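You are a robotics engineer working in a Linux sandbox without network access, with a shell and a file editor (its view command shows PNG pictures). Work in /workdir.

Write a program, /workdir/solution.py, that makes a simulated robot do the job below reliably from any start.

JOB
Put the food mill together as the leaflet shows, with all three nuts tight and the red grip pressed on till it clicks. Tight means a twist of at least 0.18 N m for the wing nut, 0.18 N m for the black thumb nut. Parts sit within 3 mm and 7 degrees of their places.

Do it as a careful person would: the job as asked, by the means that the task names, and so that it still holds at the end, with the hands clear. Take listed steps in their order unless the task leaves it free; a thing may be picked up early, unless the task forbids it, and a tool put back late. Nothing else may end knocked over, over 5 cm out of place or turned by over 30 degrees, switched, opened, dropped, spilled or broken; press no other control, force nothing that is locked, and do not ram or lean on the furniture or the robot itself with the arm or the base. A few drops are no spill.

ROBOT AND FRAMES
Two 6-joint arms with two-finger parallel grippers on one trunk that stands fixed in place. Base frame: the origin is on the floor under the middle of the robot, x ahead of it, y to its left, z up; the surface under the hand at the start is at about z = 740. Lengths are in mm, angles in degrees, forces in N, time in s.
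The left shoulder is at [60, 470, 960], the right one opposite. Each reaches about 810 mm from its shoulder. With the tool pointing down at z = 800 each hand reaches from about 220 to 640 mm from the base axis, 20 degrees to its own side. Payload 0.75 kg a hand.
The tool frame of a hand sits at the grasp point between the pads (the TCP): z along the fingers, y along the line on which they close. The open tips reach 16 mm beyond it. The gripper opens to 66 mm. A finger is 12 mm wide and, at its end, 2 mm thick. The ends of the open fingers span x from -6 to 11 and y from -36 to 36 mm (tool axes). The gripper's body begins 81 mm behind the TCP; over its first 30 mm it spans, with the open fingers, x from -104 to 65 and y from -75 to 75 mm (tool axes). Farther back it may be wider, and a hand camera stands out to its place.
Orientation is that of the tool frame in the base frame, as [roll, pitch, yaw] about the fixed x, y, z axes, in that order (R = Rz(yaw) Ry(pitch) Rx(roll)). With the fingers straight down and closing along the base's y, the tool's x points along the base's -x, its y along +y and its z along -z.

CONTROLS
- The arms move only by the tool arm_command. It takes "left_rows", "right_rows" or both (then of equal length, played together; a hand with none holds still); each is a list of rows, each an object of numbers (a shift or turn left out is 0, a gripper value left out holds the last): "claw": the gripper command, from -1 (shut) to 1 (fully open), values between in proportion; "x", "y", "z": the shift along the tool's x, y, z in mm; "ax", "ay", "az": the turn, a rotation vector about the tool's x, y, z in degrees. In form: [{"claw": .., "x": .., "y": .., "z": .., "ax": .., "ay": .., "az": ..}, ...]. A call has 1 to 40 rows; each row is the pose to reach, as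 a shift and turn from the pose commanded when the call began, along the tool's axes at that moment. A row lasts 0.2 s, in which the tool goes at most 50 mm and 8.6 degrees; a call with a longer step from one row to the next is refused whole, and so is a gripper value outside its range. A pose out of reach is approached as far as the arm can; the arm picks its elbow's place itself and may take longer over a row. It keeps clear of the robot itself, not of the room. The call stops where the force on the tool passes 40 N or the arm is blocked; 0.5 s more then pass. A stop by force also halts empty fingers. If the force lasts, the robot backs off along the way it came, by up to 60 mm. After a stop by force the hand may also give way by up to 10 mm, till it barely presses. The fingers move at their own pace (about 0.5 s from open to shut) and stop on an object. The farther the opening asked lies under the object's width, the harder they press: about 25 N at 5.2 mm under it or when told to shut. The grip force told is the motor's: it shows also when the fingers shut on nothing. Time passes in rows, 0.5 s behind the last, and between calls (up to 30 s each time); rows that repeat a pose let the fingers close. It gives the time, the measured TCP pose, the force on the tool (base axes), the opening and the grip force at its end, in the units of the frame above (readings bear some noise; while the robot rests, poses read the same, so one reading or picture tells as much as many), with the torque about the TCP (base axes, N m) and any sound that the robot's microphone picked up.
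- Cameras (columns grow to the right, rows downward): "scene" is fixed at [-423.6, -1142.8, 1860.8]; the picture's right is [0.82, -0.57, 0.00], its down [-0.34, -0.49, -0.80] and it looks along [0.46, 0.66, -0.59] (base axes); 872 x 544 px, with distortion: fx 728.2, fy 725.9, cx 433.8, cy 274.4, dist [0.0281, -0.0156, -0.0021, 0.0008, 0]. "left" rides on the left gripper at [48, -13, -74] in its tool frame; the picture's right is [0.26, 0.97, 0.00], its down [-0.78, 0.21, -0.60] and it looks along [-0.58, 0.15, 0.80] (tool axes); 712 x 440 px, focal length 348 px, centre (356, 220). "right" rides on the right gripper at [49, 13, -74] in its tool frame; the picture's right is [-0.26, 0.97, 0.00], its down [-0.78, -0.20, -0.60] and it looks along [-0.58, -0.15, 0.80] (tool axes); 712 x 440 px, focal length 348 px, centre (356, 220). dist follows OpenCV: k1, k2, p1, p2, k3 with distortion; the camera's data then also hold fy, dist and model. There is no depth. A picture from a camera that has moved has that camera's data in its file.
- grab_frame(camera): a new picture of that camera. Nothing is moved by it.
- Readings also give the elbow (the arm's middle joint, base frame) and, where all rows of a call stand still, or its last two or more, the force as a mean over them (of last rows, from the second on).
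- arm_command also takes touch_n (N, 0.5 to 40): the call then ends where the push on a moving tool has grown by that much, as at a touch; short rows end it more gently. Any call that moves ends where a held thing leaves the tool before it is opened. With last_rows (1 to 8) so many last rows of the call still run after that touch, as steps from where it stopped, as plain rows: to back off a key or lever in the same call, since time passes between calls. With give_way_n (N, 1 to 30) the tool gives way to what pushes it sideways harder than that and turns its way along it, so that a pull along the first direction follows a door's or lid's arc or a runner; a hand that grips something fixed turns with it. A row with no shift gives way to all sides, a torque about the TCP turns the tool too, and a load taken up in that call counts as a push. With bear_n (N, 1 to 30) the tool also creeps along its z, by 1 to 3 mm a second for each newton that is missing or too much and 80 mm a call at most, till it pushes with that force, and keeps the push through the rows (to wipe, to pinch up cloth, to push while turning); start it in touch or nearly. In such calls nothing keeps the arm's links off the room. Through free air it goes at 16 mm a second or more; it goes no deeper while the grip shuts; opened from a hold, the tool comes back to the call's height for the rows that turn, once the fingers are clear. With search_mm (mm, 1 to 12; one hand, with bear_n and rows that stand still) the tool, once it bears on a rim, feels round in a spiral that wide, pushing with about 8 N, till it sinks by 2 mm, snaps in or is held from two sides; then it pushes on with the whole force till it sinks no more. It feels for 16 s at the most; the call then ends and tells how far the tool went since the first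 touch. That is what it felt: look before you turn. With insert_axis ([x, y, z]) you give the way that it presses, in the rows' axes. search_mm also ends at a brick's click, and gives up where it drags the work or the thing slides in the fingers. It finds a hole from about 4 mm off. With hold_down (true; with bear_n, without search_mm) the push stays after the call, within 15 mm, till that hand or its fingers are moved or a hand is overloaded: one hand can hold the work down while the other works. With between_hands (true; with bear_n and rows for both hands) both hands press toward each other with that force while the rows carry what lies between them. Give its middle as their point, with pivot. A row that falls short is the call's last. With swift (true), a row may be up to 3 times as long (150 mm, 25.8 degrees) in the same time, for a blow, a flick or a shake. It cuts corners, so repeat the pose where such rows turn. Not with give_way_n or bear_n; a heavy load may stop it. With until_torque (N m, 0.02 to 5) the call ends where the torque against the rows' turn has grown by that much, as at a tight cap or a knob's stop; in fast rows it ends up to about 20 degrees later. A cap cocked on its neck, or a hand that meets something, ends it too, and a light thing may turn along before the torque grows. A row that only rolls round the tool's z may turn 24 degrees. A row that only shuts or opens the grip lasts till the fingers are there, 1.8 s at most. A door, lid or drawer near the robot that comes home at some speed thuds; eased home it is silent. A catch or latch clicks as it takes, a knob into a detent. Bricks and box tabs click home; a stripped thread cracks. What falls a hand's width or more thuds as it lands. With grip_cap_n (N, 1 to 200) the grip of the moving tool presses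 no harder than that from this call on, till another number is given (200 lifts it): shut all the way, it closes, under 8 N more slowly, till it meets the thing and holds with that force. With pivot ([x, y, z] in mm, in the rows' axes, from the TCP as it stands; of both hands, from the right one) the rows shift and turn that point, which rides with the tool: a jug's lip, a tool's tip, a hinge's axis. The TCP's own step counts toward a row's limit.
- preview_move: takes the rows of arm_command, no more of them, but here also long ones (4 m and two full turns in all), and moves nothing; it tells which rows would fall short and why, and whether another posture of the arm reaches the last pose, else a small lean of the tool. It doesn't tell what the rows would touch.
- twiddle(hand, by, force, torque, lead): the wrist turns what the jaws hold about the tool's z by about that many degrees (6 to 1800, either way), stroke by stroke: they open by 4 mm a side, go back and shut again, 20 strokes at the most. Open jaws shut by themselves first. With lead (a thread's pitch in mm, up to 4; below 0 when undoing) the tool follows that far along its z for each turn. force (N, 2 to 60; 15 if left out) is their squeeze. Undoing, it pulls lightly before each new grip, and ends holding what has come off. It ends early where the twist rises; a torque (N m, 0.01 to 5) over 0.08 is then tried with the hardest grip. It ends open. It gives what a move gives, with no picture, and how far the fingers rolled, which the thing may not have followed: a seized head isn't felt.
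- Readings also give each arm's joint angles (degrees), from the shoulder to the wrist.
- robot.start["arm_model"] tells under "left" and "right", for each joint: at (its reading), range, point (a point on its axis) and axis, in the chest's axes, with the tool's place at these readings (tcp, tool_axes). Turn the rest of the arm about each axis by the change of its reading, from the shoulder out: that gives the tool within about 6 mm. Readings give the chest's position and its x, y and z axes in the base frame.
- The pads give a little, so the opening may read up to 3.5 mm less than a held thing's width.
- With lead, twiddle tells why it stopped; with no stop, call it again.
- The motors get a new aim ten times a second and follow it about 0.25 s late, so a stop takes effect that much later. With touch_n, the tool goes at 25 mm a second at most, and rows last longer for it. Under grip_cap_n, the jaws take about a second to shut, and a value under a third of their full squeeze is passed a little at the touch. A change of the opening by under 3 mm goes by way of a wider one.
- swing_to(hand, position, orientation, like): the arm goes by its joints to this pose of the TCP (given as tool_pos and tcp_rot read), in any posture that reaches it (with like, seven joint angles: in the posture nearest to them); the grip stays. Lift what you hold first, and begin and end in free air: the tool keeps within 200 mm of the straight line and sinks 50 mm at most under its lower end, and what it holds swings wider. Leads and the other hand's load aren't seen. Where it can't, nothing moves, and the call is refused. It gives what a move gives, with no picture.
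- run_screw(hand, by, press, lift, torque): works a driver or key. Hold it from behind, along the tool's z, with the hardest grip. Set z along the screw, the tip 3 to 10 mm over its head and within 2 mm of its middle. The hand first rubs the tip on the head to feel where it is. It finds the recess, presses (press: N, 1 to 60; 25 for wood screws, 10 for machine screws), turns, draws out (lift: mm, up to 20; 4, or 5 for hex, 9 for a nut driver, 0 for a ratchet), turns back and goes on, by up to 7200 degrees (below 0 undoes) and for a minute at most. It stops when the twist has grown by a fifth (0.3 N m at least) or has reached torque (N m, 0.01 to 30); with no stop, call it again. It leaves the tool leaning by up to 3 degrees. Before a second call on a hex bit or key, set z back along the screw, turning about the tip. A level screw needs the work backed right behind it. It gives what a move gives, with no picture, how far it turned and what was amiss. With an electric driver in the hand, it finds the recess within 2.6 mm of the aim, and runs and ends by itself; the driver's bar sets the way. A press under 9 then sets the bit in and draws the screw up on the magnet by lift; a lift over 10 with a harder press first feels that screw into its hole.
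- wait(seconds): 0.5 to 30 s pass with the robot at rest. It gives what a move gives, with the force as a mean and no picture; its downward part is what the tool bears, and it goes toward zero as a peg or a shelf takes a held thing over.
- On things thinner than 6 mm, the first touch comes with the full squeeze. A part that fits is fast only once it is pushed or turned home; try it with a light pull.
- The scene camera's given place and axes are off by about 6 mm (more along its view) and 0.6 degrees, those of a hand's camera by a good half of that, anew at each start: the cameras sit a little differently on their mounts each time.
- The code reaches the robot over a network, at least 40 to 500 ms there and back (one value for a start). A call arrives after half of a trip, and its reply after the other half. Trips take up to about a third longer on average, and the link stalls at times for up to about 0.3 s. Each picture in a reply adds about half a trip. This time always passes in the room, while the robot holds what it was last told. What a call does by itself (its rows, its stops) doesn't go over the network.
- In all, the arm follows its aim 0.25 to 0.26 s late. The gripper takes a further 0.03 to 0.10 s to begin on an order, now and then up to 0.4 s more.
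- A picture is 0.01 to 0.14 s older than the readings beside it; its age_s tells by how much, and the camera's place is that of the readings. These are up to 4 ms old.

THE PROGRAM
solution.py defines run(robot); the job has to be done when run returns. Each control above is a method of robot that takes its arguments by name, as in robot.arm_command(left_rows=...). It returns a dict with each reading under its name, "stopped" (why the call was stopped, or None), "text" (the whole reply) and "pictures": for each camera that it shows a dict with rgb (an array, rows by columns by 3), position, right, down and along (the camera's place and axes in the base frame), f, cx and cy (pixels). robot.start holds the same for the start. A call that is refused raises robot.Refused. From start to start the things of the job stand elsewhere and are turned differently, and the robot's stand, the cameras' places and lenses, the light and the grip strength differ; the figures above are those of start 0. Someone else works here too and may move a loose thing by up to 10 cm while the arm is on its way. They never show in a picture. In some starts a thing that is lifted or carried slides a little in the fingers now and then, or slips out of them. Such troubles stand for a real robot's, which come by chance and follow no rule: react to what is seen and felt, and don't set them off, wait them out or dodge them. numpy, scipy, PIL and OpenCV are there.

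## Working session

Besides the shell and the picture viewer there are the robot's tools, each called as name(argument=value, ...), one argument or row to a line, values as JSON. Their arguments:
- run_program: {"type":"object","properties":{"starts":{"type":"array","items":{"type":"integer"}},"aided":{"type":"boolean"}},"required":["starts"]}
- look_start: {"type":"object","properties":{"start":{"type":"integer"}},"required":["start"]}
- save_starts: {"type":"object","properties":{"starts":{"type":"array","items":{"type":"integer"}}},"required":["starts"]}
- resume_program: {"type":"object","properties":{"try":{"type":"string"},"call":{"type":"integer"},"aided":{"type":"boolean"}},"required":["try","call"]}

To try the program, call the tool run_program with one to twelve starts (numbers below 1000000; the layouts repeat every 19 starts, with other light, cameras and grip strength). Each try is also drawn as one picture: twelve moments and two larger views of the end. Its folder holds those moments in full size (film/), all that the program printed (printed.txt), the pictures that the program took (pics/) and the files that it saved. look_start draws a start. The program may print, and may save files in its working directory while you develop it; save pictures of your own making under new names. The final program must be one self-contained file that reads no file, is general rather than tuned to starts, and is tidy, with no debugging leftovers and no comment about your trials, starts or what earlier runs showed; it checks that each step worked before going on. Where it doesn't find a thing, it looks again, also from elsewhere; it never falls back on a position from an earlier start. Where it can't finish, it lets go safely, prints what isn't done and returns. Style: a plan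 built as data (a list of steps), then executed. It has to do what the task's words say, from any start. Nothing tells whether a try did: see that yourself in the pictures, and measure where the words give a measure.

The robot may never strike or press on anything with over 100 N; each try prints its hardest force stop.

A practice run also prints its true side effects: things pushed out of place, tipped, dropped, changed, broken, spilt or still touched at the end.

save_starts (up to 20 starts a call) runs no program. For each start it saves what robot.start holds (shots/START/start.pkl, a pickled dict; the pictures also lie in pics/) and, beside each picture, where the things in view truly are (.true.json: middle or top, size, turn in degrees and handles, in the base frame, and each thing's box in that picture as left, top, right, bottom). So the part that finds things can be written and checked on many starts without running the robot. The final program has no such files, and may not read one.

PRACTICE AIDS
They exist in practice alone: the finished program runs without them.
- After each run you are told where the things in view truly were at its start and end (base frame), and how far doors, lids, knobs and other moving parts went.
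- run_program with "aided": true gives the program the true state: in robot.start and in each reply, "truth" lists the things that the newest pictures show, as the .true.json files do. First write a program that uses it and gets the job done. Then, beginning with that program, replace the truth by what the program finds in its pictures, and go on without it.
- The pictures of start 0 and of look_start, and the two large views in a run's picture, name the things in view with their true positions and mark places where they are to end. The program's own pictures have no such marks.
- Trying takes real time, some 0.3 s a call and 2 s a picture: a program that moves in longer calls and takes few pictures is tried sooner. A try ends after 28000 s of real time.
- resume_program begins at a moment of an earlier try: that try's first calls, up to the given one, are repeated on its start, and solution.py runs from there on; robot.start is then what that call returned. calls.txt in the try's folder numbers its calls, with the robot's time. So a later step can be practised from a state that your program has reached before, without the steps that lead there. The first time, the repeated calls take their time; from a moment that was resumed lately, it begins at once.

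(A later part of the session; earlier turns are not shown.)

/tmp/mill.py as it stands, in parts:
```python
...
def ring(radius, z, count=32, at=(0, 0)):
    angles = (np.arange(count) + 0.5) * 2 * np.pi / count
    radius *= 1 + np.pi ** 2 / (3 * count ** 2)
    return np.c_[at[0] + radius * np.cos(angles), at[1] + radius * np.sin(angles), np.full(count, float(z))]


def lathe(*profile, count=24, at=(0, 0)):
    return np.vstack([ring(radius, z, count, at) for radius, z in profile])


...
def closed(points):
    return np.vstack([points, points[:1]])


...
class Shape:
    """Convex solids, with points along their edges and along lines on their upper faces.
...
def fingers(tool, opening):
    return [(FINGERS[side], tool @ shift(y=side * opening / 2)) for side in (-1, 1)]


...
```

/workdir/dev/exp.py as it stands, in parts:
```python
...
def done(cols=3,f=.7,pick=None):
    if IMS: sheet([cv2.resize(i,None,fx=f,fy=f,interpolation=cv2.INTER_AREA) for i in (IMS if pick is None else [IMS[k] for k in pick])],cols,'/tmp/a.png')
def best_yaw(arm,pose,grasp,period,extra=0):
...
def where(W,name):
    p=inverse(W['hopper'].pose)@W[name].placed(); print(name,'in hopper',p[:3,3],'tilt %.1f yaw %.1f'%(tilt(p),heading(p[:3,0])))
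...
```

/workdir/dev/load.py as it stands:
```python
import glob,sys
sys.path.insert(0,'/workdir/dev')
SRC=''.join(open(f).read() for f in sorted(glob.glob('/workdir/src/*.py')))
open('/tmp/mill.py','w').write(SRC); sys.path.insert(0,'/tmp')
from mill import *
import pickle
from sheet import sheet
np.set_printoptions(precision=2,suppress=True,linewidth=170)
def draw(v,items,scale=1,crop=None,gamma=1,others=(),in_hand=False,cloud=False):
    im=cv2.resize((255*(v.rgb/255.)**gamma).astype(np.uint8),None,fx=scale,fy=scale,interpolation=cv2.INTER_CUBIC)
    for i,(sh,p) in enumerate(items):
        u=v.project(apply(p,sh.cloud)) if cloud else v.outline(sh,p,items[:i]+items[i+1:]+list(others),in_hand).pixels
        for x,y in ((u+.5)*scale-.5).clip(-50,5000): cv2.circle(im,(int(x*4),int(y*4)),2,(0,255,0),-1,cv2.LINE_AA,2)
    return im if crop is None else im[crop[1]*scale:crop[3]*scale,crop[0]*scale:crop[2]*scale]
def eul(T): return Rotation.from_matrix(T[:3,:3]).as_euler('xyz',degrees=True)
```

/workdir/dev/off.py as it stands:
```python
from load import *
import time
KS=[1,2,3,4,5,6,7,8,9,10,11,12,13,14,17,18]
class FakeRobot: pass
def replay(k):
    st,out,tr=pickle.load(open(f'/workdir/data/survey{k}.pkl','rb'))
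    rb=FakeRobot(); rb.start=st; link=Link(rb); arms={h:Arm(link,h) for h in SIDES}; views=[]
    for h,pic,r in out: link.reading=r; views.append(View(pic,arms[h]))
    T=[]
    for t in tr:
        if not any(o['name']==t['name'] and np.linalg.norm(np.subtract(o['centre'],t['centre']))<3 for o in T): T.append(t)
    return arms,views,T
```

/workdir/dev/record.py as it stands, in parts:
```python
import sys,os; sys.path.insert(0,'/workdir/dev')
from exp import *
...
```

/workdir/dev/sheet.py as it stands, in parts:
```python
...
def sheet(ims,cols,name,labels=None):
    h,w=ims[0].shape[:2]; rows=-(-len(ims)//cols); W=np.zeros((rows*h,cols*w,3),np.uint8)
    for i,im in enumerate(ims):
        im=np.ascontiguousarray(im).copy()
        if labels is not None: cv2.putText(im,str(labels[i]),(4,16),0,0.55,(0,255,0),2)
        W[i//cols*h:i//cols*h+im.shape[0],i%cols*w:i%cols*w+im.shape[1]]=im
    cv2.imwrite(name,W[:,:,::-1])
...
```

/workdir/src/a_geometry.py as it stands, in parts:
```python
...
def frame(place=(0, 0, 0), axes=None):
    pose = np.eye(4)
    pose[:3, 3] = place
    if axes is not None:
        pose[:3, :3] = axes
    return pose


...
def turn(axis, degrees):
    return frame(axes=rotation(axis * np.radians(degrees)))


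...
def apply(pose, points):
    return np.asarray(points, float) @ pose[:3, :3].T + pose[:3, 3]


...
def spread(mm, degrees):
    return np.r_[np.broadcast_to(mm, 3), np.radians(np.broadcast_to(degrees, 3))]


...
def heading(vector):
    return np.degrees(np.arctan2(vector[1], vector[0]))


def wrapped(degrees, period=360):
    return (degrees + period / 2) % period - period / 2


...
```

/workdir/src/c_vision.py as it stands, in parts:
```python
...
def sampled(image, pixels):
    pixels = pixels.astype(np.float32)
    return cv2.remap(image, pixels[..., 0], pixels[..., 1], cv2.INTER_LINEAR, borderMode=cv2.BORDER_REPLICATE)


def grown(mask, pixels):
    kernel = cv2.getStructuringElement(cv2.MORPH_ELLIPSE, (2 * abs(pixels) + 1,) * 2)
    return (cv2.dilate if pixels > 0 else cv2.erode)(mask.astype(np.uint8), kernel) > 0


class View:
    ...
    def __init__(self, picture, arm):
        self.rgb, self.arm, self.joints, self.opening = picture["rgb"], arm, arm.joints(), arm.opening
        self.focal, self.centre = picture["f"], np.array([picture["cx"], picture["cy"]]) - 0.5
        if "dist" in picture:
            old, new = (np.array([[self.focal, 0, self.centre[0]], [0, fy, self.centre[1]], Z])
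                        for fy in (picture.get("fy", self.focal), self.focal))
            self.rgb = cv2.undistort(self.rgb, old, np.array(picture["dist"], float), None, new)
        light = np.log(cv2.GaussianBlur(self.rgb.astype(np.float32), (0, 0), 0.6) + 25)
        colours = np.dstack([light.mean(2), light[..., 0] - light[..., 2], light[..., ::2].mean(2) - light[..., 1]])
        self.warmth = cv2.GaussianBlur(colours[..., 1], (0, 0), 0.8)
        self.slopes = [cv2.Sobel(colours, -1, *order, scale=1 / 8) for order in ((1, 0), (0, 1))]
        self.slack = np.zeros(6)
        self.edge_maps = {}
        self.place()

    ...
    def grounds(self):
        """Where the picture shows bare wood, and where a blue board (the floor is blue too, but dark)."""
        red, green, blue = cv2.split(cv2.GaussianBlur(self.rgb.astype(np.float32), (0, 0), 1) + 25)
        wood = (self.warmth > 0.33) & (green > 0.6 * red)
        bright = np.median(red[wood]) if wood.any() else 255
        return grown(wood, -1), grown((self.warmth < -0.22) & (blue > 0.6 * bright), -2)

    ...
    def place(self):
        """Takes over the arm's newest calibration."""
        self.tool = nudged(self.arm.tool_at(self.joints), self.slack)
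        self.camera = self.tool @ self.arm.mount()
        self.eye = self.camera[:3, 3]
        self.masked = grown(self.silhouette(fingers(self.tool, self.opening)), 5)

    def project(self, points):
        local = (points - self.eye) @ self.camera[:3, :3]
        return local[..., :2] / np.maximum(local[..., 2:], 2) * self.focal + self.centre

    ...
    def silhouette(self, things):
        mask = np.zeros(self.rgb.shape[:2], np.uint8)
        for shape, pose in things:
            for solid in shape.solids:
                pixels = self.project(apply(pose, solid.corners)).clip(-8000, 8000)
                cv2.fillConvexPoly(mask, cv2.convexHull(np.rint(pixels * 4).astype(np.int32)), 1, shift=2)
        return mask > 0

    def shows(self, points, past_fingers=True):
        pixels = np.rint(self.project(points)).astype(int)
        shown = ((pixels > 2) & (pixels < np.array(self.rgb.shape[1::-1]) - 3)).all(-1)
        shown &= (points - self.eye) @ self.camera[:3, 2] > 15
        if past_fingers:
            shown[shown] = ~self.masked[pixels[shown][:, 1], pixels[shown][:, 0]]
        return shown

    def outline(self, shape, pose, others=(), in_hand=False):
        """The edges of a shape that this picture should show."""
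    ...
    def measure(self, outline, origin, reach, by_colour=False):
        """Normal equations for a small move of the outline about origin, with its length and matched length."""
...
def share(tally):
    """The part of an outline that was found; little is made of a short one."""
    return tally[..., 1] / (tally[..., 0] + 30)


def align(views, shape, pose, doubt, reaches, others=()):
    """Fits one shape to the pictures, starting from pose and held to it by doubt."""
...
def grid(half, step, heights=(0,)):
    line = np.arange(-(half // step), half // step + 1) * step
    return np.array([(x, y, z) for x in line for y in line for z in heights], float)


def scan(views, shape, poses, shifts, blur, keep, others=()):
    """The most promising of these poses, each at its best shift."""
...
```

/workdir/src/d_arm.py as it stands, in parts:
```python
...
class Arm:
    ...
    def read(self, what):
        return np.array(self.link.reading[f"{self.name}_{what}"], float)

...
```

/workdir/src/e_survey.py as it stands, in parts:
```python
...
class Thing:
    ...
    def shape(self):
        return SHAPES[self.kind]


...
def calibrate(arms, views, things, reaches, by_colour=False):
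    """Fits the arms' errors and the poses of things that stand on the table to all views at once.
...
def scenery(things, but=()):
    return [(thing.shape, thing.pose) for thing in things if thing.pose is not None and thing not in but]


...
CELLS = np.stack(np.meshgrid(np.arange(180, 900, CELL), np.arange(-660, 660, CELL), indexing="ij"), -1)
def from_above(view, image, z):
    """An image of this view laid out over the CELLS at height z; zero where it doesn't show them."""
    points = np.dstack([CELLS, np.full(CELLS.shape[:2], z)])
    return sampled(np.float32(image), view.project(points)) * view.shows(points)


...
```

```bash
cd /workdir && cat >> src/e_survey.py <<'E'
RIM = Shape(lines=[closed(ring(radius, RIM_Z, 64)) for radius in (93.3, 98)], masses=[lathe((20, 50), (20, 60))], spacing=5)
ON_TABLE = spread((20, 20, 0.7), (0.15, 0.15, 10))


def find_hopper(views, near, half):
    """The rim gives its place, the red handle its heading."""
    pose, = scan(views, RIM, [frame((*near, TABLE_Z))], grid(half, 4), 5, 1)
    handle = np.linspace((125, 0, 108), (165, 0, 108), 5)
    handles = np.array([apply(pose @ turn(Z, yaw), handle) for yaw in range(0, 360, 2)])
    red = sum((sampled(view.redness, view.project(handles)) * view.shows(handles)).sum(1) for view in views)
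    best = heading(np.exp(2 * (red - red.max())) @ (handles[:, 0] - pose[:3, 3]))
    return align(views, SHAPES["hopper"], pose @ turn(Z, best), ON_TABLE, (8, 6, 4, 3, 2, 1.5))


def find_leaflet(views, others):
    poses = [frame((700, 0, TABLE_Z)) @ turn(Z, yaw) for yaw in range(-15, 16, 3)]
    shifts = grid(300, 8)
    found = scan(views, SHAPES["leaflet"], poses, shifts[abs(shifts[:, 0]) < 150], 7, 3, others)
    return max((align(views, SHAPES["leaflet"], pose, ON_TABLE, (8, 5, 3, 2), others) for pose in found), key=lambda fit: fit[1][1])


def clutter(views, boards, others):
    """Over the CELLS: how well the views agree that something lies there, how red it is, and whether any shows it."""
    total = np.zeros((3, *CELLS.shape[:2]))
    for view in views:
        wood, blue = view.grounds
        if wood.sum() < 500:
            continue
        on_board, level = view.silhouette(boards), np.median(view.warmth[wood])
        odd = np.where(on_board, view.warmth > level - 0.95, view.warmth < level - 0.35) | (view.redness > 0.5)
        seen = ~grown(view.silhouette(others), 3) & (grown(on_board, -2) | ~grown(on_board, 2))
        nearness = 1e7 / ((np.dstack([CELLS, np.full(CELLS.shape[:2], TABLE_Z)]) - view.eye) ** 2).sum(-1) ** 1.5
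        total += [from_above(view, image * seen, TABLE_Z + 13) * nearness for image in (odd, view.redness, 1)]
    return total[0] / (total[2] + 0.02), total[1] / (total[2] + 0.02), total[2] > 0.05
E
python - <<'E'
s=open('/workdir/src/c_vision.py').read()
s=s.replace('''        self.slopes = [cv2.Sobel''','''        self.redness = np.clip((light[..., 0] - light[..., 1] - 0.5) * 4, 0, 1)
        self.slopes = [cv2.Sobel''')
s=s.replace('''        red, green, blue = cv2.split(cv2.GaussianBlur(self.rgb.astype(np.float32), (0, 0), 1) + 25)
        wood = (self.warmth > 0.33) & (green > 0.6 * red)''','''        red, _, blue = cv2.split(cv2.GaussianBlur(self.rgb.astype(np.float32), (0, 0), 1) + 25)
        wood = (self.warmth > 0.33) & (self.redness == 0)''')
open('/workdir/src/c_vision.py','w').write(s)
E
cat >> dev/off.py <<'E'
def cached(k):
    arms,views,T=replay(k); E,B,S=pickle.load(open(f'/tmp/cal{k}.pkl','rb'))[:3]
    for a,e in zip(arms.values(),E): a.errors=e
    for v,s in zip(views,S): v.slack=s; v.place()
    return arms,views,T,B
def par(fn,ks):
    import multiprocessing as mp
    cv2.setNumThreads(1)
    with mp.get_context('fork').Pool(2) as p: return p.map(fn,ks,1)
E
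cat > /tmp/t.py <<'E'
import sys; sys.path.insert(0,'/workdir/dev')
from off import *
def one(k):
    t0=time.time(); arms,views,T,B=cached(k); A=list(arms.values()); B=[Thing('b','board',b) for b in B[:2]]
    H,t=find_hopper(views,(480,50),240); t1=time.time(); H=Thing('h','hopper',H)
    s=calibrate(A,views,B+[H],(3,2,1.5,1.2)); t2=time.time()
    Lf,tl=find_leaflet(views,scenery([H])); Lf=Thing('l','leaflet',Lf); t3=time.time()
    odd,red,seen=clutter(views,scenery(B),scenery([H,Lf]))
    th=[x for x in T if 'hopper' in x['name']][0]
    print(k,'%.0f %.0f %.0f %.0f'%(t1-t0,t2-t1,t3-t2,time.time()-t3),'hop %.2f'%share(t),np.array(list(s.values())),(apply(H.pose,(39,0,0))[:2]-th['centre'][:2]).round(),round(wrapped(heading(H.pose[:3,0])-th['yaw']-90),1),'leaf %.2f'%share(tl),apply(Lf.pose,(96,0,0))[:2].round(),round(heading(Lf.pose[:3,0])),
      'levels',np.array([[np.median(v.warmth[g]) for g in v.grounds] for v in (views[1],views[13])]).ravel(),flush=True)
    pickle.dump(([a.errors for a in A],[b.pose for b in B+[H,Lf]],[v.slack for v in views]),open(f'/tmp/cal{k}.pkl','wb'))
    im=np.uint8(255*np.dstack([odd,odd*(1-red),np.where(seen,odd*(1-red),.5)]).clip(0,1))
    im=cv2.resize(im,None,fx=1.5,fy=1.5)
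    for x in T:
        if x['size'][0]<240 and x['size'][1]<150: cv2.circle(im,(int((x['centre'][1]+660)/4*1.5),int((x['centre'][0]-180)/4*1.5)),13,(0,255,0),1)
    im=im[::-1,::-1].copy(); cv2.putText(im,str(k),(200,20),0,.6,(255,0,255),2)
    return im,draw(views[5],scenery(B+[H,Lf]))
R=par(one,KS)
sheet([r[0] for r in R],4,'/tmp/a.png'); sheet([R[i][1] for i in (0,8,11,13)],2,'/tmp/b.png')
E
export OMP_NUM_THREADS=1 OPENBLAS_NUM_THREADS=1; python /tmp/t.py
```

```text
2 24 2 18 1 hop 0.54 [0.73 0.91 0.62] [-1.  3.] -1.4 leaf 0.61 [797.   3.] 2 levels [ 0.48 -0.35  0.46 -0.41]
1 20 3 21 3 hop 0.68 [0.83 0.88 0.75] [-1.  1.] -0.2 leaf 0.58 [803.  -1.] -2 levels [ 0.47 -0.34  0.47 -0.36]
4 22 2 20 1 hop 0.55 [0.8  0.75 0.65] [0. 2.] -0.2 leaf 0.61 [864. 140.] 6 levels [ 0.44 -0.42  0.41 -0.47]
3 24 6 18 1 hop 0.66 [0.8  0.78 0.7 ] [-1.  1.] -0.2 leaf 0.57 [806.  92.] -1 levels [ 0.58 -0.3   0.52 -0.32]
5 27 4 29 2 hop 0.52 [0.81 0.8  0.62] [-3. -5.] -0.3 leaf 0.56 [790.  85.] 4 levels [ 0.51 -0.35  0.52 -0.34]
6 26 4 40 2 hop 0.50 [0.82 0.79 0.72] [-4.  5.] 0.8 leaf 0.55 [810. -19.] -7 levels [ 0.59 -0.28  0.49 -0.36]
7 19 3 26 1 hop 0.69 [0.76 0.79 0.77] [1. 4.] 0.1 leaf 0.60 [838.  93.] -2 levels [ 0.46 -0.41  0.49 -0.36]
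8 21 3 24 2 hop 0.61 [0.85 0.72 0.74] [ 3. -3.] -0.3 leaf 0.59 [804. -53.] -3 levels [ 0.58 -0.27  0.55 -0.3 ]
9 18 4 27 1 hop 0.40 [0.62 0.48 0.53] [ 5. -6.] -0.5 leaf 0.41 [835. 103.] 2 levels [ 0.51 -0.38  0.48 -0.41]
10 20 3 20 2 hop 0.53 [0.82 0.78 0.7 ] [  3. -10.] -0.7 leaf 0.60 [852.  41.] 5 levels [ 0.59 -0.28  0.59 -0.27]
11 27 4 20 2 hop 0.65 [0.83 0.76 0.73] [1. 4.] 0.9 leaf 0.56 [783. 142.] 1 levels [ 0.58 -0.29  0.59 -0.33]
12 27 3 17 2 hop 0.49 [0.72 0.76 0.57] [2. 0.] 1.4 leaf 0.67 [795. 174.] -4 levels [ 0.39 -0.5   0.41 -0.48]
13 20 2 18 1 hop 0.69 [0.83 0.95 0.77] [4. 4.] -0.0 leaf 0.58 [830. -45.] 9 levels [ 0.53 -0.31  0.42 -0.43]
14 25 2 23 2 hop 0.53 [0.73 0.8  0.6 ] [2. 2.] 2.5 leaf 0.55 [797.  66.] 6 levels [ 0.4  -0.48  0.41 -0.45]
17 16 3 23 1 hop 0.62 [0.84 0.71 0.68] [9. 3.] 0.3 leaf 0.60 [798. 102.] -4 levels [ 0.5  -0.37  0.5  -0.37]
18 16 2 19 1 hop 0.35 [0.71 0.81 0.46] [1. 1.] -2.1 leaf 0.42 [796.  95.] -1 levels [ 0.49 -0.36  0.42 -0.46]
```

View /tmp/a.png

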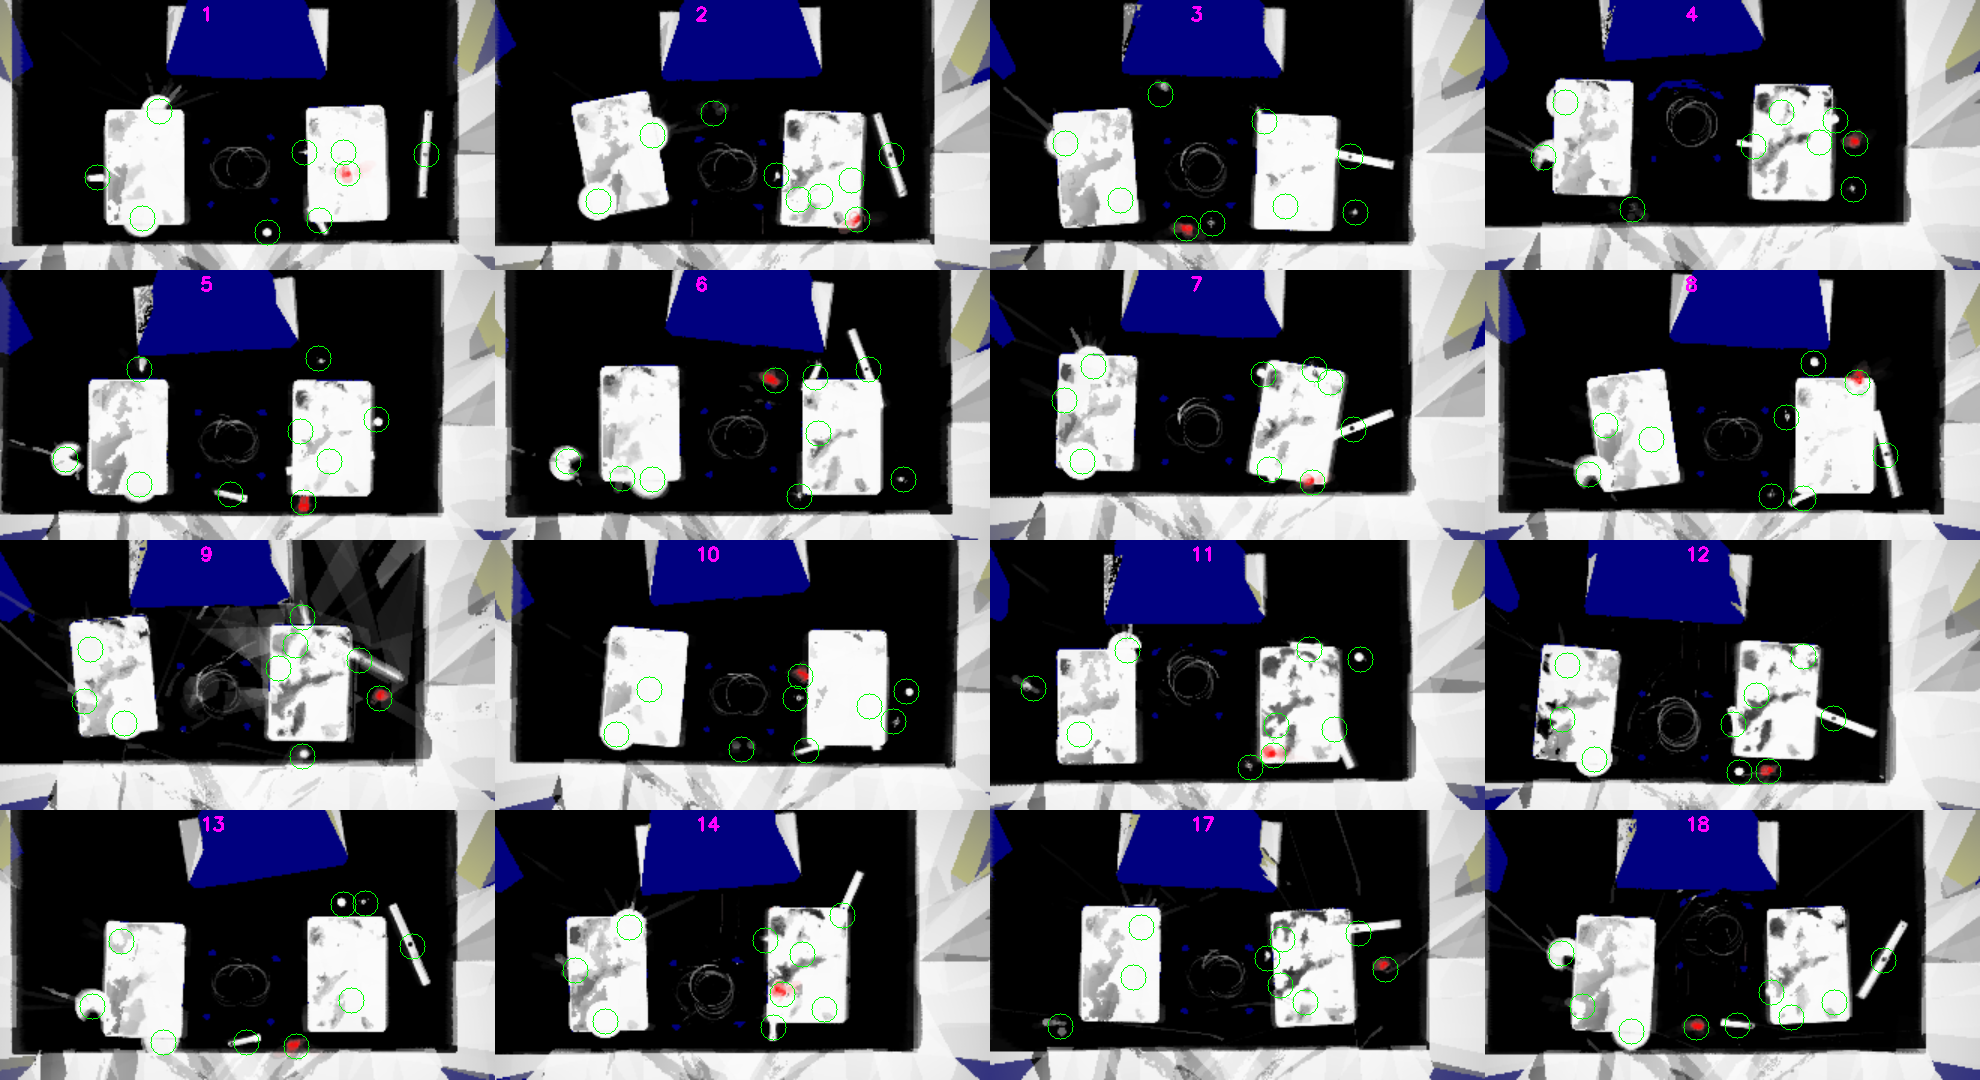

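```bash
cd /workdir
cat > /tmp/t.py <<'E'
import sys; sys.path.insert(0,'/workdir/dev')
from off import *
ims=[]
for k,ids in ((9,(13,17,21,22)),(18,(4,17)),(14,(4,16,17))):
    arms,views,T,B=cached(k); it=list(zip([SHAPES[n] for n in('board','board','hopper','leaflet')],B))
    print(k,[round(float(share(sum(v.measure(v.outline(s,p,it[2:] if s is SHAPES['board'] else []),p[:3,3],1.2)[2] for s,p in it[:3]))),2) for v in views])
    for a in arms.values(): print('   ',np.degrees(a.errors[:12]),a.errors[12:15],np.degrees(a.errors[15:18]),a.errors[18:21],np.degrees(a.errors[21:]))
    for i in ids: ims.append(cv2.resize(draw(views[i],it+fingers(views[i].tool,views[i].opening),in_hand=True),None,fx=.85,fy=.85,interpolation=cv2.INTER_AREA))
sheet(ims,3,'/tmp/a.png')
E
python /tmp/t.py
```

```text
9 [0.64, 0.79, 0.88, 0.81, 0.86, 0.51, 0.79, 0.71, 0.42, 0.18, 0.52, 0.5, 0.17, 0.48, 0.12, 0.51, 0.41, 0.22, 0.49, 0.29, 0.0, 0.02, 0.35, 0.1]
    [-0.35 -0.82 -0.46  1.4  -0.52  1.79  0.    0.09  0.07  0.09  0.15  0.  ] [ 1.67 -1.24  3.15] [-0.16 -0.13  0.  ] [-3.1   0.42  6.42] [0.66 0.19 1.01]
    [ 0.31  2.63  0.24 -3.06 -1.3  -0.81  0.   -0.09 -0.13  0.01  0.04  0.  ] [-1.68  1.23  8.22] [-0.34 -0.22  0.  ] [ 4.98 -0.48  0.24] [ 0.27 -1.82  0.05]
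18 [0.64, 0.67, 0.66, 0.57, 0.72, 0.46, 0.64, 0.67, 0.45, 0.28, 0.48, 0.56, 0.78, 0.88, 0.69, 0.65, 0.63, 0.53, 0.77, 0.73, 0.66, 0.79, 0.63, 0.66]
    [-0.22 -0.5   0.58  0.64 -0.8   1.55  0.    0.06  0.12 -0.17  0.32 -0.  ] [ 1.    2.54 10.22] [-0.1  -0.37  0.  ] [-0.36  1.38  0.36] [0.65 0.55 0.97]
    [ 0.39 -0.34  0.24 -0.55 -0.59  1.06  0.    0.02 -0.19  0.12 -0.41  0.  ] [-1.   -2.55 -6.34] [-0.01  0.14  0.  ] [-1.07 -2.62 -3.46] [ 0.35 -0.2   0.57]
14 [0.69, 0.72, 0.7, 0.66, 0.67, 0.58, 0.66, 0.62, 0.65, 0.26, 0.73, 0.62, 0.61, 0.69, 0.62, 0.62, 0.69, 0.68, 0.73, 0.78, 0.61, 0.76, 0.59, 0.71]
    [ 0.07 -0.12  0.16 -0.1   0.15  3.16  0.    0.   -0.03 -0.05 -0.2  -0.  ] [1.99 1.09 0.11] [-0.03  0.07 -0.  ] [-0.73  2.03  4.96] [ 0.12  0.15 -0.08]
    [ 0.93  0.09  0.16 -2.38 -1.54 -3.37  0.   -0.01 -0.02  0.04 -0.09  0.  ] [-1.98 -1.09  0.66] [ 0.01 -0.06  0.  ] [ 1.65 -0.63 -7.72] [0.22 0.52 0.29]
```

View /tmp/a.png

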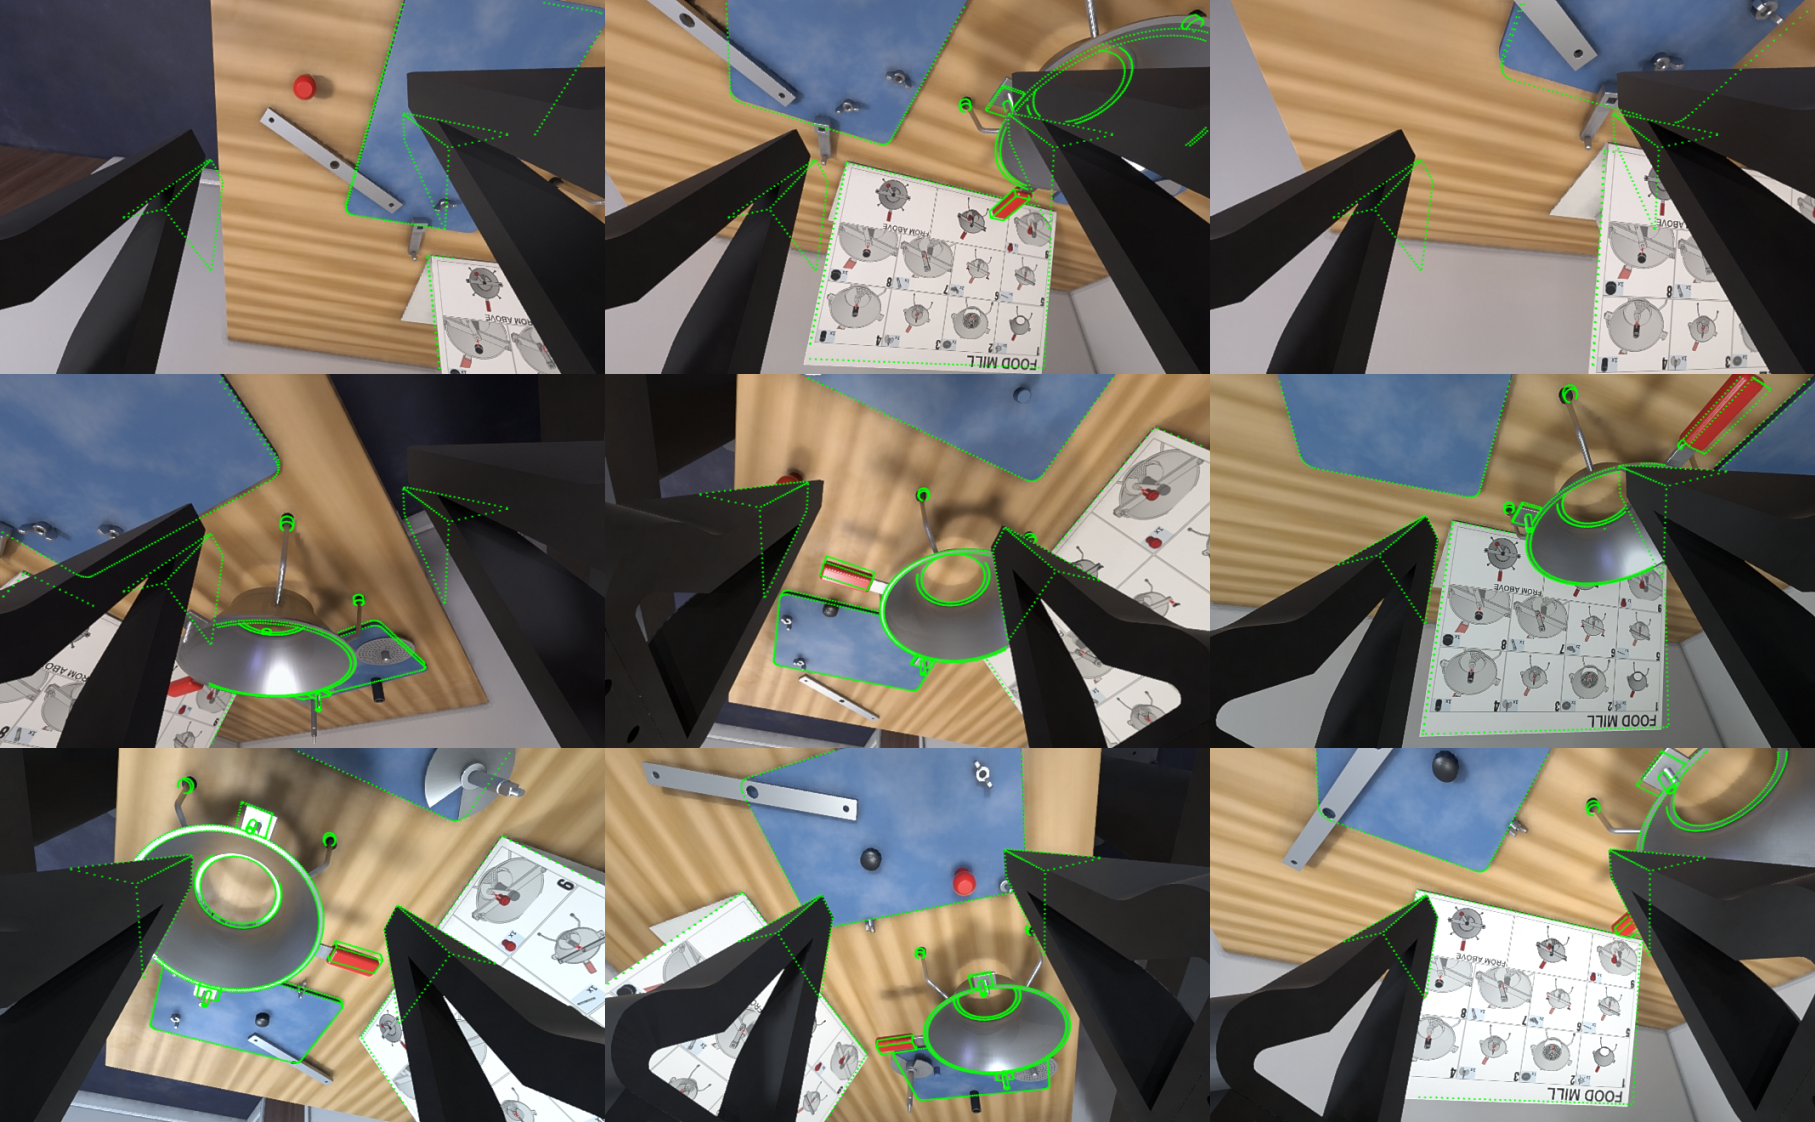

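```bash
cd /workdir; wc -l src/*.py dev/*.py
```

```text
  158 src/a_geometry.py
  185 src/b_shapes.py
  185 src/c_vision.py
  175 src/d_arm.py
  128 src/e_survey.py
   40 dev/ba.py
   26 dev/ba1.py
   37 dev/ba2.py
   19 dev/ba3.py
   42 dev/calib0.py
   31 dev/err.py
  110 dev/exp.py
   37 dev/fing.py
   16 dev/kin.py
    8 dev/layouts.py
   68 dev/lib.py
   15 dev/load.py
   36 dev/models.py
   21 dev/off.py
   13 dev/plot.py
   16 dev/record.py
   10 dev/reg.py
   18 dev/rough.py
   29 dev/seed.py
   11 dev/sheet.py
   31 dev/t1.py
   81 dev/vis.py
 1546 total
```

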